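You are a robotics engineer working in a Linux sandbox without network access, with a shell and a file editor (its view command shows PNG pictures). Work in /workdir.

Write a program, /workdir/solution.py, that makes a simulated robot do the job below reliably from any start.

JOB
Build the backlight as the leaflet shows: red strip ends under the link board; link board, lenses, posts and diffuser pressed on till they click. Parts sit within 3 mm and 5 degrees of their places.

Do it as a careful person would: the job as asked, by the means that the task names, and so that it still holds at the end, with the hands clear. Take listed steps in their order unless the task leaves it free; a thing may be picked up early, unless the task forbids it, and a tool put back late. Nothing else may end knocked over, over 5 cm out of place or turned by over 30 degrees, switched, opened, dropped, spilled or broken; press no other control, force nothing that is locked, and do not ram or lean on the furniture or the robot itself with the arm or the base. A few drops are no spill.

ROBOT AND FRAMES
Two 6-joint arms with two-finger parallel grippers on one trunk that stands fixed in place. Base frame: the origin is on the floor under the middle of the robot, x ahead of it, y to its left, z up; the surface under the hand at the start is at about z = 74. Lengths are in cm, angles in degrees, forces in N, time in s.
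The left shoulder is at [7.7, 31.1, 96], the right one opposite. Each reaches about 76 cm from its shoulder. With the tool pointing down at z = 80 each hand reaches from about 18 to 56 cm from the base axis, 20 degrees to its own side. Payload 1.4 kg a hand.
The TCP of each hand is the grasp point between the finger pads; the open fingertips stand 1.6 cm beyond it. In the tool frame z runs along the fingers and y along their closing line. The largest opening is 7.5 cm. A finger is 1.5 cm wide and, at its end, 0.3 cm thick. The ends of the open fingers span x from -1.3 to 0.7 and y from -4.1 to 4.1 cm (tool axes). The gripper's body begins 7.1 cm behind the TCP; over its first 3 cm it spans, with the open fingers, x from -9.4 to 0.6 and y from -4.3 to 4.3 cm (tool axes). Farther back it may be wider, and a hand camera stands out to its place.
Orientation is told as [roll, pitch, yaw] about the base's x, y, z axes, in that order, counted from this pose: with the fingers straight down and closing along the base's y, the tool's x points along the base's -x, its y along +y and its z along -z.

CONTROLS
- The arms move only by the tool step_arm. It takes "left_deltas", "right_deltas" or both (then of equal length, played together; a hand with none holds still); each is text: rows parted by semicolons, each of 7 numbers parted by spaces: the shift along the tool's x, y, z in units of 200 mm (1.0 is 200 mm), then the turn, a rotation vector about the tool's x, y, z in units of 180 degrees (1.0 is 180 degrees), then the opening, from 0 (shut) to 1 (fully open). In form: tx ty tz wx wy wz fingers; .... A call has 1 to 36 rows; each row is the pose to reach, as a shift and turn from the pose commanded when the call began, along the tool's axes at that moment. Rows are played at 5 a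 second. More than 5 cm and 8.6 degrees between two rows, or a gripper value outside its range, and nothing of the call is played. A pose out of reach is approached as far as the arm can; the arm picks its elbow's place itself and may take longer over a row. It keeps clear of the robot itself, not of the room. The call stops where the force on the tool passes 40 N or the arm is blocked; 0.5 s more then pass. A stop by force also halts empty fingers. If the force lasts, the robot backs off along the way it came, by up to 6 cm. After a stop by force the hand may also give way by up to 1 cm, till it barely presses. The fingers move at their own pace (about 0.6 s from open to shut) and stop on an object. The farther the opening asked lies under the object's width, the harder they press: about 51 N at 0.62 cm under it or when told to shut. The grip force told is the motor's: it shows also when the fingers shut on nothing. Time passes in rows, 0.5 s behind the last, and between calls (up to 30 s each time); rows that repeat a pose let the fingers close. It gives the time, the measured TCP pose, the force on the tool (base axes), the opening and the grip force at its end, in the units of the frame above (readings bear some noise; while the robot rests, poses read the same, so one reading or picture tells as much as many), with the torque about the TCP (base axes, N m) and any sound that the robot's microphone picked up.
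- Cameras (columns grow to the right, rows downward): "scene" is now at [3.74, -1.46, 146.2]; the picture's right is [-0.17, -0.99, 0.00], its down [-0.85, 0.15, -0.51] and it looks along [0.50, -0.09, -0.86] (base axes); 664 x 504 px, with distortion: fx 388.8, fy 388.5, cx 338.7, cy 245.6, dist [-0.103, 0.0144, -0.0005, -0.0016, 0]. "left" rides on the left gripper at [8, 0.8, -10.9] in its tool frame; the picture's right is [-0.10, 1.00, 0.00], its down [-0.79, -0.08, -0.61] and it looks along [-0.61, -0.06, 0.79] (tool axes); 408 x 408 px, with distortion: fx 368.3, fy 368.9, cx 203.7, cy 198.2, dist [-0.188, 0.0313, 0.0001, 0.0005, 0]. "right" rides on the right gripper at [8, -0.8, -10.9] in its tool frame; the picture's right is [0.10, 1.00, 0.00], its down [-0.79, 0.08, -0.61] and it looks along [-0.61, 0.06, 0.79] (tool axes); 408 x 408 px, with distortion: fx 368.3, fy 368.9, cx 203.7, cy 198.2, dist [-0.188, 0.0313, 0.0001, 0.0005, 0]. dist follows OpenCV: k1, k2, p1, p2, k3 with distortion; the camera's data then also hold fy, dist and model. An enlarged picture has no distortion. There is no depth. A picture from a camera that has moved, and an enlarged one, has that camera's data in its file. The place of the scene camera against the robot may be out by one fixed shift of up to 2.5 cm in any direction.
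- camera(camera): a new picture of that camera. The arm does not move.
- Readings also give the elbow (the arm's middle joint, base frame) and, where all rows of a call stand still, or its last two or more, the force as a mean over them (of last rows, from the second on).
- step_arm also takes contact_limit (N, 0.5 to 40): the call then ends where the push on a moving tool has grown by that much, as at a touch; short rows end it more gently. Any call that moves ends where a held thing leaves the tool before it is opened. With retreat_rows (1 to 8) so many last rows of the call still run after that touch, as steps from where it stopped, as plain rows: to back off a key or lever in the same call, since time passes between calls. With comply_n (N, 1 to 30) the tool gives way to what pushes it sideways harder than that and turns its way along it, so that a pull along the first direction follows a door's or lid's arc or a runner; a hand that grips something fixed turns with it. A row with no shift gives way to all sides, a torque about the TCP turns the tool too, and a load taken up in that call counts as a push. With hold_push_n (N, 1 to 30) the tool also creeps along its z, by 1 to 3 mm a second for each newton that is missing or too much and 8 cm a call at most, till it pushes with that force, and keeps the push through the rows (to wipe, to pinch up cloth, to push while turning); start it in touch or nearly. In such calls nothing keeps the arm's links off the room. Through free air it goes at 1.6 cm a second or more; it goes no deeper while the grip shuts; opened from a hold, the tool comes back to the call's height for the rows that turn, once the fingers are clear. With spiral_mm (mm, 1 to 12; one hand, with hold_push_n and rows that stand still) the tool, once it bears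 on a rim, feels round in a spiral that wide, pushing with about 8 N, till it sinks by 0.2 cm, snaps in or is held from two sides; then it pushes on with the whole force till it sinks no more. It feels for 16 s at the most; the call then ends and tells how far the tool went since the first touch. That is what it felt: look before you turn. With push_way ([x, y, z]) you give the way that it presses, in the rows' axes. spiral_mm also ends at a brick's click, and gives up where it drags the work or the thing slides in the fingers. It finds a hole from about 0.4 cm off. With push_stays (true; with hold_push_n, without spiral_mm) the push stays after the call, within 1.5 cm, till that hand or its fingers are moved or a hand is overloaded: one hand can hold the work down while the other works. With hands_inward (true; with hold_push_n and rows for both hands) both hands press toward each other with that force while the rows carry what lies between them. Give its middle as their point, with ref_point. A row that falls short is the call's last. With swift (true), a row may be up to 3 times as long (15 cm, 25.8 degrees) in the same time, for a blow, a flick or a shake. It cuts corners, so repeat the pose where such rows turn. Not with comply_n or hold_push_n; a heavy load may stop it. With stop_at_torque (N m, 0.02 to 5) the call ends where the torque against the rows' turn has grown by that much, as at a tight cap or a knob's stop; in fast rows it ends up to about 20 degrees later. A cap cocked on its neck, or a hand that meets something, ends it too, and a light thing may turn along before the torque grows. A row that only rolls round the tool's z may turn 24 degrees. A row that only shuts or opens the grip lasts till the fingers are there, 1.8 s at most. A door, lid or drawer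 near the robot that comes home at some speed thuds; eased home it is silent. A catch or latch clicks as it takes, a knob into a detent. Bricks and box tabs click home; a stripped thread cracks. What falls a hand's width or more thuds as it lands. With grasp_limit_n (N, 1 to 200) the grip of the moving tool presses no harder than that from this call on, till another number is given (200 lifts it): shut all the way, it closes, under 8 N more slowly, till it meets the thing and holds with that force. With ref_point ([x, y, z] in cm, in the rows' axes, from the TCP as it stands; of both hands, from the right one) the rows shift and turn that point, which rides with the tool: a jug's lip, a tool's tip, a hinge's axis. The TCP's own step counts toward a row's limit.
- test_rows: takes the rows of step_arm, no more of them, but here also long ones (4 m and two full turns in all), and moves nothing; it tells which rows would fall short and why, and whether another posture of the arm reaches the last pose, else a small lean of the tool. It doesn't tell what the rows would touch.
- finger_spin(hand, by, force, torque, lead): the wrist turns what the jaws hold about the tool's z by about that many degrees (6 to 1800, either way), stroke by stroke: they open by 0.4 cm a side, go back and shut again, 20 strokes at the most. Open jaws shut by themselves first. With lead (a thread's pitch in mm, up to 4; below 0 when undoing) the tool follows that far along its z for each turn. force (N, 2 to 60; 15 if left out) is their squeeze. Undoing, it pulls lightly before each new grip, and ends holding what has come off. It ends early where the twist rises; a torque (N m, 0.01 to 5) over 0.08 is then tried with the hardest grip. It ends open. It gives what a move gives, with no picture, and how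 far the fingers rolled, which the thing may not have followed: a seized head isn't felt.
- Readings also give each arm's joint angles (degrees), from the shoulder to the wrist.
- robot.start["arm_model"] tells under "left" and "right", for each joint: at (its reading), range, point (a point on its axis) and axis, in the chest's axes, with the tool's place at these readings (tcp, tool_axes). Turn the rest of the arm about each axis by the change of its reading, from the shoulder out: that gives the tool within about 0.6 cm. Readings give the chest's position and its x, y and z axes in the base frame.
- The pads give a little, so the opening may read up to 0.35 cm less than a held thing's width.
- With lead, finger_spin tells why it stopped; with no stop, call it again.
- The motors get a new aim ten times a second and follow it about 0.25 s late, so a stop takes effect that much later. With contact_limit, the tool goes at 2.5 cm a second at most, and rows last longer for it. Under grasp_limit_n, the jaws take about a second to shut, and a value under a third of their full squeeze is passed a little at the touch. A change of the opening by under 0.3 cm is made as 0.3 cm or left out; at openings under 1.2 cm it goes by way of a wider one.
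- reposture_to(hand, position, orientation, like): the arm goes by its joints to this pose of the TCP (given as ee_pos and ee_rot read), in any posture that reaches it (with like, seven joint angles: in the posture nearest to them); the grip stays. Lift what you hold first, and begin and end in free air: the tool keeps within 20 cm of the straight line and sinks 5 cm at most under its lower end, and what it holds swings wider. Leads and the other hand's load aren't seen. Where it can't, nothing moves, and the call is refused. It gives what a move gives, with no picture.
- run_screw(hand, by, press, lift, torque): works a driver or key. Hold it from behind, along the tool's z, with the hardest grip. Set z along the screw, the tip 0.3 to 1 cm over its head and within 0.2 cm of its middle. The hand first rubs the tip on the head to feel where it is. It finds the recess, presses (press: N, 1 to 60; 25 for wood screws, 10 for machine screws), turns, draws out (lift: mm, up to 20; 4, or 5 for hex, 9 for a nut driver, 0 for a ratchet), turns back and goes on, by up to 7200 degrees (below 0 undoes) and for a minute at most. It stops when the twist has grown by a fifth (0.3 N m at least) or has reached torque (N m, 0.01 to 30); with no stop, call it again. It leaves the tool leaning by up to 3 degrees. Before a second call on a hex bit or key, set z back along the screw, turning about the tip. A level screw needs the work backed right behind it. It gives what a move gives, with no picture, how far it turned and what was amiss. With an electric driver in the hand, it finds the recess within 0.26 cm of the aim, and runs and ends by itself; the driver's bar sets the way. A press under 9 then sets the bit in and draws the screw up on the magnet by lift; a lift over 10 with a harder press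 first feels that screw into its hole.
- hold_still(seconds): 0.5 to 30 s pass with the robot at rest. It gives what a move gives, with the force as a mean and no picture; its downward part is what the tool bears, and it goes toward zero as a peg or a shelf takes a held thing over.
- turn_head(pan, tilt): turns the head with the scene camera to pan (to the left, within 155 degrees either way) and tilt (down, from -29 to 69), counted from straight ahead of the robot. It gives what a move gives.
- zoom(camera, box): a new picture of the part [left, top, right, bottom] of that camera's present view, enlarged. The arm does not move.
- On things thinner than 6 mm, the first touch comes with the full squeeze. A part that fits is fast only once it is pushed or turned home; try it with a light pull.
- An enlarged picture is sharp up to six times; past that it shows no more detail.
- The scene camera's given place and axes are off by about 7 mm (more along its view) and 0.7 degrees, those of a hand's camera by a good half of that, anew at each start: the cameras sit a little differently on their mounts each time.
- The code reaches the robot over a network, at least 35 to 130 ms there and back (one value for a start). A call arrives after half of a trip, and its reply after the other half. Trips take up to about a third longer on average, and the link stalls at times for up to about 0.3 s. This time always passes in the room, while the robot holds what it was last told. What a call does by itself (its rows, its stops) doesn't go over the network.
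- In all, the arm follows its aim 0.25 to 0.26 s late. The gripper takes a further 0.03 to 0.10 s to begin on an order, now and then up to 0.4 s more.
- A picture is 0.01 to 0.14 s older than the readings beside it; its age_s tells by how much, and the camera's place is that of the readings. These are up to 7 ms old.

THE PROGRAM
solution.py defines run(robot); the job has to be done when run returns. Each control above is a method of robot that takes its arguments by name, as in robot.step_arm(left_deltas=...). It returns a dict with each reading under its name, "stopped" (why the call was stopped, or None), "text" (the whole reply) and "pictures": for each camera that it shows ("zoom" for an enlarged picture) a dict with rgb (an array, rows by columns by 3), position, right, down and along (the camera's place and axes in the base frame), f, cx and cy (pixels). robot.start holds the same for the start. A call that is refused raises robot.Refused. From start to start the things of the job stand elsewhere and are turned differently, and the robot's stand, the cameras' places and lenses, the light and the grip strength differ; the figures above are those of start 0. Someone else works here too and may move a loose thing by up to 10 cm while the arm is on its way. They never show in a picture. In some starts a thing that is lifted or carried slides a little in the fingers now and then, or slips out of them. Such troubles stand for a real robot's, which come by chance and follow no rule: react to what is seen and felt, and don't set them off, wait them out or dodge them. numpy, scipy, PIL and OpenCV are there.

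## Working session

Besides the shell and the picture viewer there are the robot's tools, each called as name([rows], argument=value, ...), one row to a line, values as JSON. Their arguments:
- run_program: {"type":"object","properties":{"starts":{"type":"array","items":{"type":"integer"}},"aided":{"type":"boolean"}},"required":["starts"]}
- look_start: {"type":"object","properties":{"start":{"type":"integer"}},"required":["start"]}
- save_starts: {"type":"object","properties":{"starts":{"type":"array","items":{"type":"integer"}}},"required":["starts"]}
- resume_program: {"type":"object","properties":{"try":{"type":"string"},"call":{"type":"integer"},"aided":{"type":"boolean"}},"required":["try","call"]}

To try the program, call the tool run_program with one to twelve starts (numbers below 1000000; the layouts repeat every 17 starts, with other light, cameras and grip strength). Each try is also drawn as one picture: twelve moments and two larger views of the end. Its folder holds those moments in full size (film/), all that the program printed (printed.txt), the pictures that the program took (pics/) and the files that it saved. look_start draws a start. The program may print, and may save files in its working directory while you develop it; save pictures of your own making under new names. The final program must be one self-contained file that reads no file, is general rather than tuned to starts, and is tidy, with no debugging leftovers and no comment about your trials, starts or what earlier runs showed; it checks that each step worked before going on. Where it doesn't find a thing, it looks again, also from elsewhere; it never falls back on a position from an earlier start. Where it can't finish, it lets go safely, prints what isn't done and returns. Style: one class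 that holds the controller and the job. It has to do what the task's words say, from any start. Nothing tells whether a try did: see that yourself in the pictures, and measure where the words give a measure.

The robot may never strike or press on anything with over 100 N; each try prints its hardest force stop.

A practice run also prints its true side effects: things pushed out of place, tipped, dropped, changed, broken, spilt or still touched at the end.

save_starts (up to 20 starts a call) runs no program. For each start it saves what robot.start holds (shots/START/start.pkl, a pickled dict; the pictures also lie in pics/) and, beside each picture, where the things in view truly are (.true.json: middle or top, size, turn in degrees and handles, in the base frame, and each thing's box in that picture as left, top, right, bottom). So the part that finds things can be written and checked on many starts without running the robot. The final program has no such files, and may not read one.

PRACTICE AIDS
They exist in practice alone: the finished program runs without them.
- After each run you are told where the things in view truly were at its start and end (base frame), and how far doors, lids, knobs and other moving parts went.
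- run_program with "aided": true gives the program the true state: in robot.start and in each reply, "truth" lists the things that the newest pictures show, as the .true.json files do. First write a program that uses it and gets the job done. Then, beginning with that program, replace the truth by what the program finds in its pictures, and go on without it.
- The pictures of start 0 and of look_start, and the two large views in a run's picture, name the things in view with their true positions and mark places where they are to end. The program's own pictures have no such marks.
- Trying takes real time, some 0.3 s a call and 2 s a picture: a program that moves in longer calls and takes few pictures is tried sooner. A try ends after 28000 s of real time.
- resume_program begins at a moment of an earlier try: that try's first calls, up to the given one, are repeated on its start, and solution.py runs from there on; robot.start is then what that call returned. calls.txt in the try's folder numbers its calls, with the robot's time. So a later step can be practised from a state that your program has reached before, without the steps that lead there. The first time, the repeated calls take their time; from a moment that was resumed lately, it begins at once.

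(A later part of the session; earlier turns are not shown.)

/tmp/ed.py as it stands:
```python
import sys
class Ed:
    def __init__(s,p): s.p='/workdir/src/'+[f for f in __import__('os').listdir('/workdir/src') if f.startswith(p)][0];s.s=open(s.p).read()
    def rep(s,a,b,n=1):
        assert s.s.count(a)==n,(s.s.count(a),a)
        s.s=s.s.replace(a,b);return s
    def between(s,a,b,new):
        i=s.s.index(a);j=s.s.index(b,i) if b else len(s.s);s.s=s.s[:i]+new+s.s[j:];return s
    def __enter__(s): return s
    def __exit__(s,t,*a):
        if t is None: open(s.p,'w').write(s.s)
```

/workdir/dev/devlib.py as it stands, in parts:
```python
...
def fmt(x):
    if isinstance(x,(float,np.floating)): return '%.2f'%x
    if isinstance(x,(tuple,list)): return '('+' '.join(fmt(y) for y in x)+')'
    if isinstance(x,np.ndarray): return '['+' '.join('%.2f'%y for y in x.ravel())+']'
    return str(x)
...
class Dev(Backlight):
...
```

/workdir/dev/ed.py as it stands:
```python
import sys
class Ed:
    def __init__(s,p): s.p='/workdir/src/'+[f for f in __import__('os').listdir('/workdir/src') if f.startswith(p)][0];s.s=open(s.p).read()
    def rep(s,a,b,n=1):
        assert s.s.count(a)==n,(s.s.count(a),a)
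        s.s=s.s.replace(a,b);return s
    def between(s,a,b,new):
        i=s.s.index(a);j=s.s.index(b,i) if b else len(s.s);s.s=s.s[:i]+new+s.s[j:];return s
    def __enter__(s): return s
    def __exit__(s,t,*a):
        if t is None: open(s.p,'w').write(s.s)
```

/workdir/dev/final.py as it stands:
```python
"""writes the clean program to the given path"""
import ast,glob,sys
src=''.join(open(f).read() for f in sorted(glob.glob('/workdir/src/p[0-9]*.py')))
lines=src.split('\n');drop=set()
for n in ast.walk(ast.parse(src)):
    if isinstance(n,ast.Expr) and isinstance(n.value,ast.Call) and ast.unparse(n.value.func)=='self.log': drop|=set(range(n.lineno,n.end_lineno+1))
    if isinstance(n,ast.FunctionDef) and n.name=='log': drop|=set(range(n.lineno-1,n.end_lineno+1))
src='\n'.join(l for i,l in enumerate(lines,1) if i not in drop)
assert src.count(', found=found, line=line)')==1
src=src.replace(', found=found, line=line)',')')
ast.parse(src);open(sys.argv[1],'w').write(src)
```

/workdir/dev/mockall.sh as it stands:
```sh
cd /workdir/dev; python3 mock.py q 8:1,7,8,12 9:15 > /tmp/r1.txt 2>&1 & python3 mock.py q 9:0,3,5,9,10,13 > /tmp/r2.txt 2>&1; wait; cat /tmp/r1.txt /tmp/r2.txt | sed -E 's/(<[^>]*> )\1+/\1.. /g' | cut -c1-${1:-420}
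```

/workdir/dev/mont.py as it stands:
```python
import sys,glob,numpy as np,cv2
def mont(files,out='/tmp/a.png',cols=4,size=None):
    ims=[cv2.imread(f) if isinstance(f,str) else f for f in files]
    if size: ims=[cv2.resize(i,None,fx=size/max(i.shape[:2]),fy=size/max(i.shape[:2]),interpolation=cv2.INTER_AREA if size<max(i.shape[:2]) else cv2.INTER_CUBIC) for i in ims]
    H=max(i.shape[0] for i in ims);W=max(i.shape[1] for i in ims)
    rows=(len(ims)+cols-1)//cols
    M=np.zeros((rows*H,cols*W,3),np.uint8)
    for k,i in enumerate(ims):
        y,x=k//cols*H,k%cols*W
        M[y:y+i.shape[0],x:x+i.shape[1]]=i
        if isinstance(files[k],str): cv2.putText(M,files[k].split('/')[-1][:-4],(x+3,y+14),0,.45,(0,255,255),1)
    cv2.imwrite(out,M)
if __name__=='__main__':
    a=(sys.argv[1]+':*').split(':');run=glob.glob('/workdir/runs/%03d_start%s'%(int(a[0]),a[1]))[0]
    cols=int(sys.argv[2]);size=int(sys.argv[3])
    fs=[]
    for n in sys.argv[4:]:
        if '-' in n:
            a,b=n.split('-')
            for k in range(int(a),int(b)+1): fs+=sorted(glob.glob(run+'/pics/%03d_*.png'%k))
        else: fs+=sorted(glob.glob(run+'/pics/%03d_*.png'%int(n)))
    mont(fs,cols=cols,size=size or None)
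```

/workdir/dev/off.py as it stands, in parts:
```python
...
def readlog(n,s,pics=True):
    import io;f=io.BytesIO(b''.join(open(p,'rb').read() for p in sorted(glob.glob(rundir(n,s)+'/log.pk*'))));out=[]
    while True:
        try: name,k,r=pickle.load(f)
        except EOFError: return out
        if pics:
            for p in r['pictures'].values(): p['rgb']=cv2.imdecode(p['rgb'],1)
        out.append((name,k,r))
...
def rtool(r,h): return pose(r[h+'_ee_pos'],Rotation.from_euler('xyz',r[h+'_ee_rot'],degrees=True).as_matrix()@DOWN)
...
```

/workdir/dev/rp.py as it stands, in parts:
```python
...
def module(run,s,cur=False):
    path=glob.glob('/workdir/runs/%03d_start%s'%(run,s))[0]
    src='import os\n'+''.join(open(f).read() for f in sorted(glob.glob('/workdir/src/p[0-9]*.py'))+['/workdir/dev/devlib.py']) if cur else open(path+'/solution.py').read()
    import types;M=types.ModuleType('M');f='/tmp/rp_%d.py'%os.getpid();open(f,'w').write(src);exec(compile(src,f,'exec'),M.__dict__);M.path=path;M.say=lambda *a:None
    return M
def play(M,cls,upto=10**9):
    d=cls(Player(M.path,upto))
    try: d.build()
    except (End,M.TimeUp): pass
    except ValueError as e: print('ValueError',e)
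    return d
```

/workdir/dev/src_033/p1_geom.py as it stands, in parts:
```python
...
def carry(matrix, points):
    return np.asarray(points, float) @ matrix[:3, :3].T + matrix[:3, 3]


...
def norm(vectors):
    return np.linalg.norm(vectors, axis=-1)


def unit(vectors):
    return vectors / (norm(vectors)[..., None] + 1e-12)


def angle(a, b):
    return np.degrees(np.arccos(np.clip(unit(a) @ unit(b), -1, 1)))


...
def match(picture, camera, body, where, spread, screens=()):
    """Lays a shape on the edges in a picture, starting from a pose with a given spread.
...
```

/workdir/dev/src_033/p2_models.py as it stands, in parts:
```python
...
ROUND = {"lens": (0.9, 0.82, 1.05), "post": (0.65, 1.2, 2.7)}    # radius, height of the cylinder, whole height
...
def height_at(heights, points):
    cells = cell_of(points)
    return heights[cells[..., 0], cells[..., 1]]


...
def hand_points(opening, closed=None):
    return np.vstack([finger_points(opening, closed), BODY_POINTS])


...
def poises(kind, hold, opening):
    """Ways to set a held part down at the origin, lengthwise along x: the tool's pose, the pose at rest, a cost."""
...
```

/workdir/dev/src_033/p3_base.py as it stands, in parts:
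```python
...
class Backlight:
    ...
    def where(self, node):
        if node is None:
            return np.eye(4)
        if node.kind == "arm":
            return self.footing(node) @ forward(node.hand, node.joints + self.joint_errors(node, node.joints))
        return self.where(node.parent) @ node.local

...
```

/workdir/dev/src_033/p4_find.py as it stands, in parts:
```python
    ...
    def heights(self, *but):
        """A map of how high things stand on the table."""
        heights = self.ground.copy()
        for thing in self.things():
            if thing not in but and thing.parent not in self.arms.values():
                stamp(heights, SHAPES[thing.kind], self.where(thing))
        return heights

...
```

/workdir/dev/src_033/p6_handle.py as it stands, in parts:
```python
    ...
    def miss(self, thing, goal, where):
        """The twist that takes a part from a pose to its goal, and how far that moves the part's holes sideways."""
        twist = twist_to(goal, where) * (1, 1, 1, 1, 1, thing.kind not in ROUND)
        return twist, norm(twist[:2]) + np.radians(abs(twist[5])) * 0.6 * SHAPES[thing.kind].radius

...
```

View /tmp/a.png

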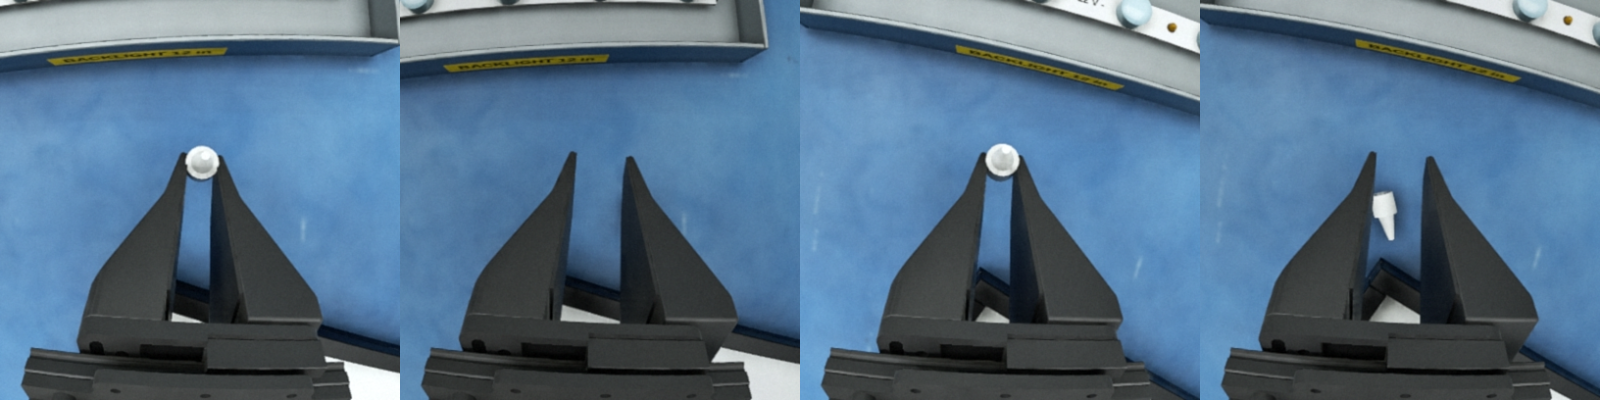

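```bash
cd /workdir/dev; export PYTHONPATH=$PYTHONPATH:.; cat > g8.py <<'E'
from rp import *
run,st,ns=int(sys.argv[1]),sys.argv[2],[int(x) for x in sys.argv[3].split(',')]
M=module(run,st);globals().update({k:v for k,v in vars(M).items() if not k.startswith('__')})
class D(M.Dev):
    def let_go(s,arm,gap):
        if s.robot.n in ns:
            W=s.where(arm);P=hand_points(arm.grasp.width);S=carry(W,P);c=S[:,2]-height_at(s.heights(),S);k=np.argsort(c)
            k=[i for i in k if P[i,2]<-1][:3]
            print(st,s.robot.n,'lean',fmt(angle(W[:3,2],-Z)),'x up',fmt(W[2,0]),'y up',fmt(W[2,1]),'tip',fmt(S[:24,2].min()),[(fmt(P[i]),fmt(c[i]),fmt(S[i,2])) for i in k],flush=True)
        M.Dev.let_go(s,arm,gap)
play(M,D,max(ns)+2)
E
(python3 g8.py 33 112 541,570 & python3 g8.py 32 91 502; wait; python3 g8.py 32 95 491 & python3 g8.py 27 55 513; wait)
```

```text
91 502 lean 48.46 x up -0.75 y up -0.02 tip 74.94 [('[9.80 2.80 -9.20]', '0.81', '75.24'), ('[9.80 2.37 -9.20]', '0.82', '75.25'), ('[9.80 1.94 -9.20]', '0.83', '75.26')]
112 541 lean 33.38 x up 0.55 y up 0.04 tip 75.26 [('[-4.55 -2.67 -2.90]', '0.74', '76.73'), ('[-10.00 -4.57 -6.60]', '0.78', '76.75'), ('[-10.00 -4.13 -6.60]', '0.80', '76.77')]
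112 570 lean 29.93 x up 0.50 y up 0.01 tip 74.64 [('[-4.82 0.80 -3.20]', '0.68', '76.67'), ('[-5.09 -0.80 -3.50]', '0.79', '76.78'), ('[-5.09 0.80 -3.50]', '0.81', '76.80')]
55 513 lean 36.09 x up 0.59 y up -0.01 tip 74.97 [('[-5.63 3.20 -4.10]', '1.34', '76.54'), ('[-5.90 3.33 -4.40]', '1.42', '76.62'), ('[-6.17 3.46 -4.70]', '1.50', '76.70')]
95 491 lean 30.02 x up 0.50 y up 0.01 tip 74.66 [('[-4.55 -0.80 -2.90]', '0.54', '76.53'), ('[-4.82 -1.80 -3.20]', '0.66', '76.65'), ('[-4.82 -0.80 -3.20]', '0.67', '76.66')]
```

```bash
cd /workdir/dev; export PYTHONPATH=$PYTHONPATH:.; python3 - <<'E'
from off import *
for run,s,ns in ((33,112,(539,540,568,569)),(32,91,(500,501)),(32,95,(489,490)),(27,55,(511,512)),(33,112,(590,591))):
    L=readlog(run,s,False)
    for n in ns:
        r=L[n][2];h='right' if 'right_deltas' in L[n][1] else 'left';T=rtool(r,h);F=np.array(r[h+'_ft_force']);M=np.array(r[h+'_moment'])*100
        p=np.cross(F,M)/(F@F);ex=unit(T[:3,0]*(1,1,0));ey=np.cross(Z,ex)
        p=p+F*((-1-p[2])/F[2])
        print(s,n,h,fmt(F),fmt(M),'contact along x %.1f across %.1f'%(p@ex,p@ey),'z',r[h+'_ee_pos'][2])
E
```

```text
112 539 right [-2.90 -0.20 8.00] [-65.00 25.00 -8.00] contact along x -7.7 across 2.2 z 76.82
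112 540 right [-0.10 0.40 4.30] [-51.00 15.00 -2.00] contact along x -12.2 across 2.5 z 76.83
112 568 right [2.00 0.70 4.80] [-62.00 9.00 16.00] contact along x -11.9 across 4.4 z 76.34
112 569 right [0.20 0.00 3.50] [-40.00 3.00 3.00] contact along x -11.2 across 2.7 z 76.29
91 500 left [0.50 1.10 3.80] [10.00 44.00 -2.00] contact along x 11.1 across -0.0 z 76.46
91 501 left [2.60 -1.90 4.30] [25.00 72.00 8.00] contact along x 17.8 across -4.0 z 76.33
95 489 right [2.00 -0.50 6.60] [-66.00 28.00 11.00] contact along x -9.9 across 3.3 z 76.23
95 490 right [0.00 0.60 4.70] [-59.00 21.00 0.00] contact along x -13.1 across 2.9 z 76.13
55 511 left [0.40 0.20 7.50] [60.00 -58.00 -7.00] contact along x -11.1 across -0.5 z 76.53
55 512 left [-2.10 -0.40 5.00] [38.00 -35.00 1.00] contact along x -10.2 across 0.3 z 76.53
112 590 right [0.30 -0.70 0.40] [2.00 1.00 -2.00] contact along x -4.0 across -6.6 z 75.35
112 591 right [0.20 0.10 2.90] [6.00 0.00 -5.00] contact along x -1.3 across -1.7 z 75.26
```

```bash
cd /workdir/dev; python3 - <<'E'
import glob,re,collections
R=collections.defaultdict(list)
for run in (26,27,29,32,33):
  for d in sorted(glob.glob('/workdir/runs/%03d_start*'%run)):
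    cur=None
    for l in open(d+'/dev.txt'):
        m=re.match(r'(\d+) \d+ pick (\w+) (\w+) \[(.*?)\] \S+ \S+ \S+ \[(.*?)\] (\S+) (\w+)',l)
        if m: cur=m
        m=re.match(r'(\d+) \d+ at grasp \[(.*)\]',l)
        if m and cur:
            z=float(m[2].split()[2]);R[int(float(cur[6])/6+.5)*6].append(z)
            if z<-.22: print(run,d.split('start')[1],m[1],cur[2],cur[3],cur[4],'lean',cur[6],'z',z,cur[7])
import numpy as np
for k in sorted(R): print(k,len(R[k]),np.round(np.percentile(R[k],[0,10,50,90]),2))
E
```

```text
26 35 286 lens left 23.21 13.79 74.00 lean 5.96 z -0.88 False
26 47 487 post right 37.36 -41.05 74.65 lean 30.00 z -0.4 False
27 52 102 board right 39.49 20.33 74.80 lean 30.71 z -0.9 False
27 52 116 board left 39.47 20.32 74.83 lean 0.43 z -0.33 False
27 52 158 board right 29.57 -59.98 74.80 lean 30.03 z -0.78 False
27 67 433 strip right 40.06 -52.80 76.06 lean 0.11 z -0.24 False
29 71 452 post right 29.00 -1.94 74.65 lean 24.00 z -0.43 False
29 82 93 strip right 33.22 -1.99 74.01 lean 0.42 z -0.32 True
32 98 101 board right 46.47 5.08 74.66 lean 18.40 z -0.32 False
33 109 382 lens left 71.72 19.03 74.00 lean 48.18 z -0.27 False
33 114 372 lens left 70.23 27.19 74.00 lean 36.36 z -0.32 False
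0 396 [-0.33 -0.06  0.01  0.09]
6 207 [-0.88 -0.07  0.01  0.1 ]
12 118 [-0.1  -0.04  0.03  0.1 ]
18 141 [-0.32 -0.08  0.01  0.09]
24 114 [-0.43 -0.09  0.    0.09]
30 97 [-0.9  -0.08  0.01  0.09]
36 141 [-0.32 -0.06  0.04  0.09]
42 64 [-0.22 -0.1   0.02  0.11]
48 29 [-0.27 -0.11 -0.01  0.1 ]
```

```bash
cd /workdir/dev; export PYTHONPATH=$PYTHONPATH:.; python3 - <<'E'
from ed import Ed
with Ed('p2') as e:
    e.rep('''SIGHT_LINE = np''','''HEEL = np.linspace((-10.3, -5, -5.9), (-10.3, 5, -5.9), 24)    # the body's lowest edge when it leans back, with room
SIGHT_LINE = np''')
with Ed('p5') as e:
    e.rep('''        options = []
        for poise in poises(''','''        options, points = [], np.vstack([hand_points(grasp.width + 0.8), HEEL])
        for poise in poises(''')
    e.rep('''tools[best], grasp.heights, hand_points(grasp.width + 0.8))''','''tools[best], grasp.heights, points)''')
with Ed('p6') as e:
    e.rep('''        if norm(miss[:3]) > 1.5:
''','''        if norm(miss[:3]) > 1.5 or miss[2] > 0.55 + 0.3 * self.mishaps:
''')
    e.rep('''        if fits:    # a small round outline fits many poses, so there a slide must show plainly
            margin = 0.25 if grasp.thing.kind in ROUND else 0.06
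''','''        if fits:    # where the outline in view fits many poses, a slide must show plainly
            margin = {"lens": 0.25, "post": 0.25, "diffuser": 0.15}.get(grasp.thing.kind, 0.06)
''')
E
bash mockall.sh 330
```

```text
1 cpu 24 t 656 calls 309 pics 178 sL1 | sL9 | bR12 v0@0.0 bR1 | lL0 | lL0 | lR1 | lR1 | lL1 | lL1 | lL2 | lL2 | pL2 v0@0.0 pR0 | pL4 v0@0.0 pR1 | pL5 v0@0.0 pR1 | dR1 | <the backlight is built> 4 ['tall left [60.68 21.04 81.78]']
7 cpu 195 t 766 calls 374 pics 213 sR4 | sL8 v0@0.6 sL3t | bL1 | lR1 | lR0 | lL0 v0@0.0 lR0 | lL0 v0@0.0 lR0 | lL1 | lL1 | lL2 | lL5 v0@0.0 lR0 | pL5 v0@0.0 pR1 | pR0 v1@0.0 pR3 v0@0.0 pR0 | pL6 v1@0.0 pL4 v0@0.0 pR0 | dR2 | <the backlight is built> 1 ['tall left [63.84 11.74 81.67]']
8 cpu 169 t 843 calls 410 pics 225 sL1 v0@0.0 sR2t | sL8 v0@0.0 sR5t | bL1 v0@0.0 bR1 | lR0 | lR1 | lR7 | lL0 v0@0.0 lR1 | lL0 v0@0.0 lR0 | lL0 v0@0.0 lR0 | lL0 v0@0.0 lR0 | lL1 v0@0.0 lR1 | pL5 v0@0.0 pR0 | pR6 v0@0.0 pR0 | pL5 v0@0.0 pR1 | dR1 | <the backlight is built> 1 ['tall right [ 43.4  -29.72  82.85]']
12 cpu 40 t 776 calls 357 pics 209 sL2 | sL5 | bL3 | lL1 | lL1 | lR1 | lL2 | lL2 | lL3 | DRAG lL5 v0@0.0 lR0 | DRAG lL5 v0@0.0 lR0 | pL6 v0@0.0 pL0 | pL5 v0@0.0 pR0 | pL1 v1@0.0 pR4 v0@0.0 pR0 | dR0 | <the backlight is built> 0 []
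15 cpu 40 t 670 calls 326 pics 186 sR2 | sR2 | bL5 v0@0.0 bR0 | lR0 | lR0 | lR1 | lR2 | lR2 | lL0 v0@0.0 lR0 | lL2 | lL2 | pL3 v0@0.0 pR0 | pL5 v0@0.0 pR0 | pL1 v0@0.0 pR0 | dR4 | <the backlight is built> 4 ['tall right [ 50.14 -43.82  83.81]']
0 cpu 106 t 739 calls 348 pics 200 sL3 | sL5 | DRAG bL9 v0@0.0 bR1 | lR0 | lL1 | lR4 | lR3 | lL2 | lL2 | lL0 v0@0.0 lR0 | lL6 v0@0.0 lR0 | pR5 v0@0.0 pR0 | pL4 v0@0.0 pR0 | pL3 v0@0.0 pR0 | dR1 | <the backlight is built> 0 []
3 cpu 164 t 732 calls 352 pics 200 sR2 | sR10 | bR4 | lR2 | lR3 | lL0 v0@0.0 lR0 | lL0 v0@0.0 lR0 | lL1 | lL1 | lL1 | lL2 | pL2 v0@0.0 pR0 | pL0 v1@0.0 pR3 v0@0.0 pR0 | pL1 v1@0.0 pR3 v0@0.0 pR0 | dR1 | <the backlight is built> 0 []
5 cpu 38 t 623 calls 314 pics 186 sL2 | sL9 | bL1 | lR0 | lR0 | lR1 | lR1 | lL0 | lL0 | lR2 | lL1 | pL5 v0@0.0 pL0 | pL0 v1@0.0 pL4 v0@0.0 pR1 | pR12 v1@0.0 pR3 v0@0.0 pR0 | dR0 | <the backlight is built> 1 ['tall right [54.28 -8.22 80.03]']
9 cpu 53 t 768 calls 368 pics 214 sR1 | sL2t v0@1.2 sR1 | bR1 | lR0 | lR2 | lR1 | lR1 | lL2 | lL0 v0@0.0 lR0 | lR3 | lL4 v0@0.0 lR0 | pL5 v0@0.0 pR0 | pR2 v1@0.0 pR2 v0@0.0 pR0 | DRAG pL11 v1@0.0 pR3 v0@0.0 pR0 | dR1 | <the backlight is built> 0 []
10 cpu 92 t 864 calls 405 pics 228 sL3 | sL1 v0@0.0 sR2t | bL2 v0@0.0 bR1 | lR0 | lL1 | lR2 | lL0 v0@0.0 lR0 | lL2 | lL0 v0@0.0 lR0 | lR6 | DRAG lL7 v0@0.0 lR0 | pR3 v0@0.0 pR0 | pL8 v0@0.0 pR0 | DRAG pL10 v1@0.0 pL4 v0@0.0 pR0 | dR1 | <the backlight is built> 0 []
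13 cpu 57 t 779 calls 367 pics 216 sR1 | sR1 | bR1 | lR0 | lR1 | lR3 | lL1 | lR4 | lL1 v0@0.0 lR0 | lL3 v0@0.0 lR0 | lL4 | pL4 v0@0.0 pR0 | DRAG pR3 v1@0.0 pR2 v0@0.0 pR0 | DRAG pR10 v1@0.0 pR3 v0@-0.0 pR0 | dR0 | <the backlight is built> 1 ['tall right [ 47.7  -37.25  83.04]']
```

```bash
cd /workdir/dev; rm -rf src_034; cp -r ../src src_034; python3 final.py /workdir/solution.py; cd ..; python3 -c "import solution; print(solution.run, solution.Backlight)"; python3 dev/unused.py solution.py | tail -1; grep -n -i -E "truth|open\(|pickle|debug|trial|start [0-9]|self\.log" solution.py; grep -n "#" solution.py | grep -v -- "-----" | sed -E 's/^([0-9]+):.*# /\1 /' | cut -c1-130; head -5 runs/033_start118/calls.txt | cut -c1-200
```

```text
<function run at 0x7fb37ba92e80> <class 'solution.Backlight'>
long 0 120
1377:        trials = [(0.3 * way, 0) for way in (0 * X, X, -X, Y, -Y)] + [(0, -4), (0, 3)] * (kind == "strip")
1378:        for shift, balance in trials:
96 N m per degree
97 of a joint, either way
168 How the logarithm of red, green and blue grows outward across a solid's outline.
252 pixels by which a bright area spreads into a dark one
407 The seventh unknown is how much more than usual bright areas swell in this picture.
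507 Every part has its origin under its middle. The pan's socket is at its -x
508 end and its label on its -y side; a strip's red end is at its -x end.
516 the arms stand on this plate
517 between the plate and a hand in free air
595 The larger things as seen from above: at what height, and which colours fill which rectangles.
607 of the diffuser, less the shade of its frame
644 radius, height of the cylinder, whole height
645 From what tilt a part that is let go falls safely upright, onto its side, or upside down.
648 How high over its seat a part begins to be guided, how high it stays till it is pressed, and how hard that may take.
697 it may bridge two edges
744 the body's lowest edge when it leans back, with room
745 from the fingertips to the hand's camera
755 these lie well outside the camera and the wrist
873 a stretched arm is hard to set finely
874 a folded one comes near itself
881 A joint truly stands off its reading by an offset, by flex under weight, by backlash, and by a drifting rest.
886 Doubts, as spreads of a pose: of a loose part that is not quite where it was, and of a held one.
889 of a strip on its pins, and of the lenses on it
890 cost of setting a part down on its way; length of a drag
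892 where a hand waits with a part
893 a path that would meet a tall thing is bent toward this spot
894 lowest height on the way across; height of the first look over a goal
895 no hand gets to a part that lies farther ahead
896 angle of the elbow under which the arm follows badly
897 height over its entry at which a part is lined up
898 tool axes: where a hand camera sees well, just ahead of the fingers
899 a failed check, or a picture that allows no fit
900 of the scene camera's view
1049 a turn about its own axis can't be seen
1100 its shaded sides seldom show
1103 white on white, its outline is faint
1173 both arms then aim at where they are
1178 that row was the last one played
1214 a nearly stretched arm comes to rest late
1408 a lens seldom lies on its side
1435 bars
1449 it can only have fallen there
1467 on a white part a lens shows by its tint
1471 and a post by its shade
1669 a steep lean spoils fine moves
1670 pressed at one end, it jams
1778 too large for one view
1806 its size in a close view tells how far off it is
1813 The pads centre the part and turn it square; in their own plane it stays as it lay.
1828 where the outline in view fits many poses, a slide must show plainly
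1912 the hand's camera misses its far end
1958 something may lie in the way
1962 the view does not tell the way: feel round
2053 when mishaps mount up, nothing is taken on trust
1 1.2 s turn_head
2 4.2 s step_arm
3 7.9 s step_arm
4 7.9 s zoom
5 8.1 s zoom
```

```bash
cd /workdir; ls; wc solution.py; grep -n "trials" solution.py dev/../src/* | head -20; ls runs | tail -5
```

```text
__pycache__
dev
dev.txt
pics
runs
shots
solution.py
src
start0
  2173  14119 116104 solution.py
solution.py:1377:        trials = [(0.3 * way, 0) for way in (0 * X, X, -X, Y, -Y)] + [(0, -4), (0, 3)] * (kind == "strip")
solution.py:1378:        for shift, balance in trials:
dev/../src/p4_find.py:54:        trials = [(0.3 * way, 0) for way in (0 * X, X, -X, Y, -Y)] + [(0, -4), (0, 3)] * (kind == "strip")
dev/../src/p4_find.py:55:        for shift, balance in trials:
033_start112
033_start114
033_start115
033_start116
033_start118
```

```bash
cd /workdir/dev; export PYTHONPATH=$PYTHONPATH:.; sed -i 's/\btrials\b/nudges/g' ../src/p4_find.py; python3 final.py /workdir/solution.py; cp -r ../src src_035; cd /workdir; python3 -c "import solution; print('ok')"; wc solution.py; md5sum solution.py; sed -n 1,420p solution.py
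```

```text
ok
  2173  14119 116104 solution.py
a781738659671ff6ab8c0fc4c7e49dfd  solution.py
"""Builds the backlight of the leaflet with two soft arms and three cameras.

Lengths are in cm, angles in degrees, forces in N; a pose is a 4 x 4 matrix.
"""
import functools
import itertools
import re
from types import SimpleNamespace as Record

import cv2
import numpy as np
from scipy.optimize import linprog
from scipy.spatial.transform import Rotation

cv2.setNumThreads(1)

# ---------------------------------------------------------------- geometry

X, Y, Z = np.eye(3)
DOWN = np.diag([-1.0, 1.0, -1.0])


def spin(vector):
    """Rotation matrix of a rotation vector in degrees."""
    return cv2.Rodrigues(np.radians(np.asarray(vector, float)))[0]


def spin_of(matrix):
    return Rotation.from_matrix(matrix[:3, :3]).as_rotvec(degrees=True)


def pose(place=(0, 0, 0), axes=np.eye(3)):
    matrix = np.eye(4)
    matrix[:3, :3], matrix[:3, 3] = axes, place
    return matrix


def inverse(matrix):
    return pose(-matrix[:3, 3] @ matrix[:3, :3], matrix[:3, :3].T)


def carry(matrix, points):
    return np.asarray(points, float) @ matrix[:3, :3].T + matrix[:3, 3]


def carry_each(matrices, points):
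    return points @ np.swapaxes(matrices[..., :3, :3], -1, -2) + matrices[..., None, :3, 3]


def nudged(matrix, twist):
    """The pose shifted, and turned about its own origin, along its parent's axes."""
    return pose(matrix[:3, 3] + twist[:3], spin(twist[3:]) @ matrix[:3, :3])


def twist_to(goal, start):
    return np.r_[goal[:3, 3] - start[:3, 3], spin_of(goal @ inverse(start))]


def shifted(matrices, shifts):
    moved = np.array(matrices)
    moved[..., :3, 3] += shifts
    return moved


def norm(vectors):
    return np.linalg.norm(vectors, axis=-1)


def unit(vectors):
    return vectors / (norm(vectors)[..., None] + 1e-12)


def angle(a, b):
    return np.degrees(np.arccos(np.clip(unit(a) @ unit(b), -1, 1)))


def heading(vector):
    return np.degrees(np.arctan2(vector[1], vector[0]))


def swing(a, b):
    """The smallest rotation that takes direction a to direction b."""
    return spin(unit(np.cross(a, b) + 1e-9 * X) * angle(a, b))


def twist_columns(axes, origin, point):
    """Shift of a point and turn, for one degree about each of the axes (rows)."""
    return np.hstack([np.radians(np.cross(axes, point - origin)), axes]).T


# ---------------------------------------------------------------- the arms

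SIDE = {"left": -1, "right": 1}
JOINT_LOW = np.array([-148, -88, 17, -88, 2, -118.0])
JOINT_HIGH = np.array([173, 118, 175, 88, 178, 118.0])
STIFFNESS = np.array([1.3, 1.25, 1.5, 0.2, 0.2, 0.2])      # N m per degree
TRAIL = np.array([[0.16, 0.95, 0.33, 0.35, 0.37, 0.33], [0.18, 0.73, 0.3, 0.28, 0.37, 0.3]])    # of a joint, either way
UPPER_ARM, FOREARM, WRIST, HAND = 26.4, np.array([24.5, 0, 6]), 7.4, np.array([-4.4, 0, -16.63])


def shoulder(hand):
    return np.array([6.0, -30.0 * SIDE[hand], 96.0])


def linkage(hand, joints):
    """A point on each joint's axis, the axes, and the tool's pose."""
    side = SIDE[hand]
    base = spin(side * joints[0] * Z)
    upper = base @ spin(joints[1] * Y)
    fore = upper @ spin((joints[2] - 90) * Y)
    wrist = fore @ spin((joints[3] - 90) * Y)
    tool = wrist @ spin(side * (90 - joints[4]) * X) @ spin(-side * joints[5] * Z)
    points = np.cumsum([shoulder(hand), 2 * base[:, 0], UPPER_ARM * upper[:, 2], fore @ FOREARM,
                        -WRIST * wrist[:, 2], np.zeros(3)], axis=0)
    axes = np.array([side * Z, base[:, 1], base[:, 1], base[:, 1], -side * wrist[:, 0], -side * tool[:, 2]])
    return points, axes, pose(points[-1] + tool @ HAND, tool @ DOWN)


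def forward(hand, joints):
    return linkage(hand, joints)[2]


def solve_joints(hand, tools):
    """Joint angles for one tool pose or many; out of reach the elbow comes out under its limit."""
    side = SIDE[hand]
    axes = tools[..., :3, :3] @ DOWN
    x, y, z = np.moveaxis(tools[..., :3, 3] - axes @ HAND - shoulder(hand), -1, 0)
    azimuth = np.arctan2(y, x)
    cos, sin = np.cos(azimuth)[..., None], np.sin(azimuth)[..., None]
    ahead = cos * axes[..., 0, :] + sin * axes[..., 1, :]
    across = cos * axes[..., 1, :] - sin * axes[..., 0, :]
    pitch = np.arctan2(ahead[..., 2], axes[..., 2, 2])
    lean = -np.arcsin(np.clip(across[..., 2], -1, 1))
    roll = np.arctan2(across[..., 0], across[..., 1])
    out, up = np.hypot(x, y) - 2 + WRIST * np.sin(pitch), z + WRIST * np.cos(pitch)
    fore = norm(FOREARM)
    bend = np.arccos(np.clip((out ** 2 + up ** 2 - UPPER_ARM ** 2 - fore ** 2) / (2 * UPPER_ARM * fore), -1, 1))
    second = np.arctan2(out, up) - np.arctan2(fore * np.sin(bend), UPPER_ARM + fore * np.cos(bend))
    third = bend + np.arctan2(FOREARM[2], FOREARM[0])
    return np.degrees(np.stack([side * azimuth, second, third, pitch + np.pi - second - third,
                                np.pi / 2 - side * lean, -side * roll], axis=-1))


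def joint_margin(joints):
    return np.minimum(joints - JOINT_LOW, JOINT_HIGH - joints).min(axis=-1)


def weight_torques(hand, joints):
    """Rough torque of the arm's own weight about each joint, in N m."""
    points, axes, tool = linkage(hand, joints)
    middles = [*(points[1:4] + points[2:5]) / 2, tool[:3, 3] - 11 * tool[:3, 2]]
    torques = np.zeros(6)
    for middle, mass, joints_above in zip(middles, (1.5, 1.0, 0.4, 0.8), (2, 3, 4, 6)):
        arms = np.cross(middle - points[:joints_above], -Z)
        torques[:joints_above] += 0.0981 * mass * (arms * axes[:joints_above]).sum(axis=1)
    return torques


def bends(hand, joints, force):
    """How far the soft joints must aim past their places for the fingertips to press down with a force."""
    points, axes, tool = linkage(hand, joints)
    angles = -force * np.degrees(twist_columns(axes, points, carry(tool, 1.3 * Z))[2]) / 100 / STIFFNESS
    return angles + np.clip(angles, -TRAIL[0], TRAIL[1])


# ---------------------------------------------------------------- shapes

# How the logarithm of red, green and blue grows outward across a solid's outline.
ANY, DARK, BLACK, LIGHT = (0, 0, 0), (0.58, 0.58, 0.58), (-0.1, 0.4, 0.9), (-0.9, -0.4, 0)
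YELLOW, RED, GREEN, BEIGE = (-0.5, -0.3, 0.8), (-0.8, 0.5, 0.3), (0.6, -1.0, 0.35), (-0.8, 0, 0.6)


def solid(lower, upper, shade=None, creases=0.0, shortest=0.0, step=0.3):
    """A convex body between two rings of corners, with sample points on its edges.

    Without a shade it only hides what lies behind it. Creases is how much its inner edges count.
    """
    lower, upper = np.array(lower, float), np.array(upper, float)
    count = len(lower)
    middle = (lower.mean(axis=0) + upper.mean(axis=0)) / 2
    next_lower, next_upper = np.roll(lower, -1, axis=0), np.roll(upper, -1, axis=0)
    normals = unit(np.vstack([np.cross(next_upper - lower, upper - next_lower)]
                             + [np.cross(ring[1] - ring[0], ring[2] - ring[1]) for ring in (lower, upper)]))
    anchors = np.vstack([lower, lower[0], upper[0]])
    normals *= np.sign(((anchors - middle) * normals).sum(axis=1))[:, None]
    rows = []
    for i in range(count if shade else 0):
        for a, b, face, sharp in ((lower[i], next_lower[i], count, creases),
                                  (upper[i], next_upper[i], count + 1, creases),
                                  (lower[i], upper[i], (i - 1) % count, creases * (count == 4))):
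            length = norm(b - a)
            pieces = int(length / step + 0.987) if length > shortest else 0
            for k in range(pieces):
                rows.append([*(a + (b - a) * (k + 0.5) / pieces), *((b - a) / length),
                             *normals[i], *normals[face], *shade, sharp])
    corners = np.vstack([lower, upper])
    return Record(edges=np.array(rows).reshape(-1, 16), normals=normals, offsets=(corners @ normals.T).max(axis=0),
                  corners=corners, middle=middle, radius=norm(corners - middle).max())


def box(xs, ys, zs, *style, **options):
    rings = [[(xs[i], ys[j], z) for i, j in ((0, 0), (1, 0), (1, 1), (0, 1))] for z in zs]
    return solid(*rings, *style, **options)


def cone(x, y, zs, radii, *style, sides=14, **options):
    turns = np.arange(sides) * 2 * np.pi / sides
    rings = [np.c_[x + r * np.cos(turns), y + r * np.sin(turns), np.full(sides, z)] for z, r in zip(zs, radii)]
    return solid(*rings, *style, **options)


def peg(x, y, zs, radii, shade):
    """A cylinder with a tapering tip."""
    stem, tip = cone(x, y, zs[:2], radii[:1] * 2, shade), cone(x, y, zs[1:], radii, shade)
    tip.edges = tip.edges[tip.edges[:, 2] > zs[1] + 0.01]
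    return [stem, tip]


def span(middle, half):
    return middle - half, middle + half


def shape(solids):
    """Solids taken together: their edges and corners, points all over them, their middle and their reach."""
    edges, corners = np.vstack([s.edges for s in solids]), np.vstack([s.corners for s in solids])
    points = np.vstack([corners, edges[:, :3], edges[::3, :3] * (0.5, 0.5, 1)])
    return Record(solids=solids, edges=edges, corners=corners, points=points, middle=corners.mean(axis=0),
                  radius=norm(corners).max())


def hidden_by(body, eye, points):
    """Which points the solids of a shape hide from the eye (all in the shape's frame)."""
    sights = eye - points
    lengths = norm(sights)
    sights = sights / lengths[:, None]
    hidden = np.zeros(len(points), bool)
    for piece in body.solids:
        near = np.flatnonzero(norm(np.cross(piece.middle - points, sights)) < piece.radius)
        if not len(near):
            continue
        room = piece.offsets - 0.012 - points[near] @ piece.normals.T
        rate = sights[near] @ piece.normals.T
        rate[abs(rate) < 1e-9] = 1e-9
        enter = np.where(rate < 0, room / rate, 0).max(axis=1)
        leave = np.where(rate > 0, room / rate, lengths[near, None]).min(axis=1)
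        hidden[near] |= leave > np.maximum(enter, 0)
    return hidden


# ---------------------------------------------------------------- pictures

BLOOM = 0.2    # pixels by which a bright area spreads into a dark one


def prepare(picture):
    """A picture with its lens data, and the logarithm of its colours for finding edges."""
    axes = np.array([picture["right"], picture["down"], picture["along"]], float).T
    u, _, v = np.linalg.svd(axes)
    rgb = np.asarray(picture["rgb"], np.float32)
    smooth = cv2.GaussianBlur(rgb, (0, 0), 0.6) + 40
    seen = np.pad(np.ones(np.array(rgb.shape[:2]) - 8, bool), 4)
    return Record(rgb=rgb, smooth=smooth, tone=np.log(smooth), seen=seen, told=pose(picture["position"], u @ v),
                  focal=np.array([picture["f"], picture.get("fy", picture["f"])]),
                  centre=np.array([picture["cx"], picture["cy"]]), size=np.array(rgb.shape[1::-1]),
                  dist=np.array(picture.get("dist", np.zeros(5)), float))


def project(picture, points):
    """Pixels of points given in the camera's frame."""
    limit = 1.2 if picture.dist.any() else 8
    flat = np.clip(points[..., :2] / np.maximum(points[..., 2:], 0.1), -limit, limit)
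    x, y = flat[..., 0], flat[..., 1]
    k1, k2, p1, p2, _ = picture.dist
    r2 = x * x + y * y
    gain = 1 + k1 * r2 + k2 * r2 * r2
    bent = np.stack([x * gain + 2 * p1 * x * y + p2 * (r2 + 2 * x * x),
                     y * gain + p1 * (r2 + 2 * y * y) + 2 * p2 * x * y], axis=-1)
    return bent * picture.focal + picture.centre


def inside(picture, pixels):
    columns, rows = np.moveaxis(np.clip(pixels, 0, picture.size - 1).astype(int), -1, 0)
    return picture.seen[rows, columns]


def paint(mask, picture, body, where, swell=0):
    """Marks the pixels that a shape covers; where is its pose in the camera's frame."""
    for piece in body.solids:
        corners = carry(where, piece.corners)
        hull = cv2.convexHull(np.rint(project(picture, corners)).astype(np.int32))
        if corners[:, 2].max() > 0:
            cv2.fillConvexPoly(mask, hull, 1)
            cv2.polylines(mask, [hull], True, 1, 2 * int(swell) + 1)
    return mask


def disc(diameter):
    return cv2.getStructuringElement(cv2.MORPH_ELLIPSE, (int(diameter) | 1,) * 2)


def sample(image, pixels):
    return cv2.remap(image, pixels.astype(np.float32), None, cv2.INTER_LINEAR, borderMode=cv2.BORDER_REPLICATE)


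def outline(picture, camera, body, where, screens):
    """The visible edge points of a shape: pixels, outward normals, shades, and their motion per twist."""
    eye = carry(inverse(where), camera[:3, 3])
    edges = body.edges
    sight = unit(eye - edges[:, :3])
    first, second = (sight * edges[:, 6:9]).sum(axis=1), (sight * edges[:, 9:12]).sum(axis=1)
    rim = (first > 0) != (second > 0)
    index = np.flatnonzero(rim | ((np.minimum(first, second) > 0.2) & (edges[:, 15] > 0)))
    view = inverse(camera)
    index = index[inside(picture, project(picture, carry(view @ where, edges[index, :3])))]
    for screen, place in [(body, where), *screens]:
        back = inverse(place)
        index = index[~hidden_by(screen, carry(back, camera[:3, 3]), carry(back @ where, edges[index, :3]))]
    edges, rim = edges[index], rim[index]
    points = carry(where, edges[:, :3])
    pixels = project(picture, carry(view, points))
    slope = np.stack([project(picture, carry(view, points + 0.01 * axis)) - pixels for axis in (X, Y, Z)], -1) * 100
    tangent = unit(np.einsum("nij,nj->ni", slope, edges[:, 3:6] @ where[:3, :3].T))
    normal = tangent[:, ::-1] * (1, -1)
    outward = np.einsum("nij,nj->ni", slope, (edges[:, 6:9] + edges[:, 9:12]) @ where[:3, :3].T)
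    normal *= np.where((normal * outward).sum(axis=1) < 0, -1, 1)[:, None]
    turning = np.radians(np.cross((points - where[:3, 3])[:, None], slope))
    return Record(pixels=pixels, normal=normal, shade=edges[:, 12:15] * rim[:, None],
                  weight=np.maximum(rim, edges[:, 15]), motion=np.concatenate([slope, turning], axis=2))


def rough_match(picture, line, spread):
    """Best twist on a lattice over the likely ones, and the spread that the lattice leaves."""
    pick = np.unique(np.linspace(0, len(line.pixels) - 1, 140).astype(int))
    pixels, normal, shade, motion = line.pixels[pick], line.normal[pick], line.shade[pick], line.motion[pick]
    root = np.linalg.cholesky(spread + 1e-10 * np.eye(6))
    power, ways = np.linalg.eigh(root.T @ np.einsum("nij,nik->jk", motion, motion) @ root / len(pick))
    reach, ways = np.sqrt(np.maximum(power, 1e-9)), root @ ways
    step = 1.5
    while np.prod(2 * (3 * reach / step + 0.3).astype(int) + 1.0) > 14000:
        step *= 1.15
    counts = (3 * reach / step + 0.3).astype(int)
    marks = [np.arange(-n, n + 1) * step / r for n, r in zip(counts, reach)]
    lattice = np.stack(np.meshgrid(*marks), -1).reshape(-1, 6)
    lattice = lattice[norm(lattice) < 3.3]
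    twists = lattice @ ways.T
    spots = np.float32(pixels) + np.float32(twists @ motion.reshape(-1, 6).T).reshape(len(twists), -1, 2)
    cell = max(1.0, 0.6 * step)
    low = np.clip(spots.min(axis=(0, 1)), 0, picture.size - 2) - cell
    cells = ((np.clip(spots.max(axis=(0, 1)), 1, picture.size) - low) / cell).astype(int) + 3
    cell, cells = (cell, cells) if cells.prod() < 20000 else (2 * cell, cells // 2 + 2)
    grid = low + cell * np.stack(np.meshgrid(np.arange(cells[0]), np.arange(cells[1])), -1)
    (left, top), (right, bottom) = np.maximum(low - 2 * step, 0).astype(int), (grid[-1, -1] + 2 * step).astype(int)
    smooth = sample(cv2.GaussianBlur(picture.tone[top:bottom, left:right], (0, 0), 0.5 * step), grid - (left, top))
    down, right = (g.reshape(-1, 3) * max(step, 2.5) / cell for g in np.gradient(smooth, axis=(0, 1)))
    nx, ny = normal.astype(np.float32).T[:, :, None]
    signed = np.hstack([shade * nx, shade * ny]).astype(np.float32) @ np.hstack([right, down]).T
    tensor = np.stack([right * right, 2 * right * down, down * down]).sum(axis=2)
    unsigned = np.sqrt(abs(np.hstack([nx * nx, nx * ny, ny * ny]) @ tensor))
    response = np.clip(np.where(shade.any(axis=1)[:, None], signed, unsigned), -0.05, None)
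    response /= abs(response) + 0.15
    response[:, ~inside(picture, grid).ravel()] = 0.1
    at = np.clip((spots - low.astype(np.float32)) / cell + 0.5, 0, cells - 1).astype(np.int32)
    score = response[np.arange(len(pick)), at[..., 1] * cells[0] + at[..., 0]].mean(axis=1)
    best = np.argmax(score - 0.004 * (lattice ** 2).sum(axis=1))
    return twists[best], (ways * np.minimum(1, 0.55 * step / reach) ** 2) @ ways.T, step


def edge_offsets(picture, line, width):
    """How far outward of each outline point its edge lies, how clear it is, and which side is the brighter."""
    steps = np.arange(-5, 5.1, 0.5)
    profile = sample(picture.smooth, line.pixels[:, None] + steps[:, None] * line.normal[:, None])
    profile /= profile.mean(axis=1, keepdims=True)
    change, steps = profile[:, 2:] - profile[:, :-2], steps[1:-1]
    response = np.where(line.shade.any(axis=1)[:, None], (change * line.shade[:, None]).sum(axis=2), norm(change))
    before, middle, after = response[:, :-2], response[:, 1:-1], response[:, 2:]
    merit = np.where((middle >= before) & (middle > after), np.sqrt(np.maximum(middle, 0)), 0)
    merit *= np.exp(-0.5 * (steps[1:-1] / width) ** 2)
    at = np.arange(len(merit)), merit.argmax(axis=1)
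    bend = np.minimum(before[at] + after[at] - 2 * middle[at], -1e-6)
    offsets = steps[1:-1][at[1]] + 0.5 * np.clip(0.5 * (before[at] - after[at]) / bend, -0.5, 0.5)
    inner, outer = (profile[at[0], np.clip(at[1] + 2 + side, 0, profile.shape[1] - 1)].mean(axis=1) for side in (-4, 4))
    polarity = np.tanh(3 * np.log(inner / outer))
    return offsets - BLOOM * polarity, np.clip((middle[at] - 0.012) / 0.04, 0, 1) * (merit[at] > 0), polarity


def match(picture, camera, body, where, spread, screens=()):
    """Lays a shape on the edges in a picture, starting from a pose with a given spread.

    Gives the twist to the best pose, the information that the picture holds
    about it, and the share of the outline that found an edge.
    """
    twist, left = np.zeros(6), spread
    for _ in range(4):
        line = outline(picture, camera, body, nudged(where, twist), screens)
        if len(line.pixels) < 8:
            return None
        change, left, step = rough_match(picture, line, left)
        twist = twist + change
        if step < 1.6:
            break
    prior = np.linalg.inv(spread + 1e-10 * np.eye(6))
    for width in (2.5, 1.8, 1.3, 1.0):
        line = outline(picture, camera, body, nudged(where, twist), screens)
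        if len(line.pixels) < 8:
            return None
        offsets, clear, polarity = edge_offsets(picture, line, width)
        # The seventh unknown is how much more than usual bright areas swell in this picture.
        rows = np.c_[np.einsum("ni,nij->nj", line.normal, line.motion), polarity]
        misses = offsets
        for _ in range(3):
            weights = clear / (1 + (misses / (0.5 * width)) ** 2) * min(2.0, 200 / len(rows))
            normal_matrix, pull = rows.T @ (rows * weights[:, None]), rows.T @ (weights * offsets)
            normal_matrix[6, 6] += 1 / 0.15 ** 2
            change = np.linalg.solve(normal_matrix + np.pad(prior, (0, 1)), pull - np.r_[prior @ twist, 0])
            misses = offsets - rows @ change
        twist = twist + change[:6]
    information = normal_matrix[:6, :6] - np.outer(normal_matrix[6, :6], normal_matrix[6, :6]) / normal_matrix[6, 6]
    tolerance = np.clip(0.035 * picture.focal[0] / norm(where[:3, 3] - camera[:3, 3]), 1, 1.8)
    found = clear * (abs(misses) < tolerance) * (abs(offsets) < tolerance + 0.8)
    return Record(twist=twist, information=information, pull=(information + prior) @ twist, count=len(found),
```

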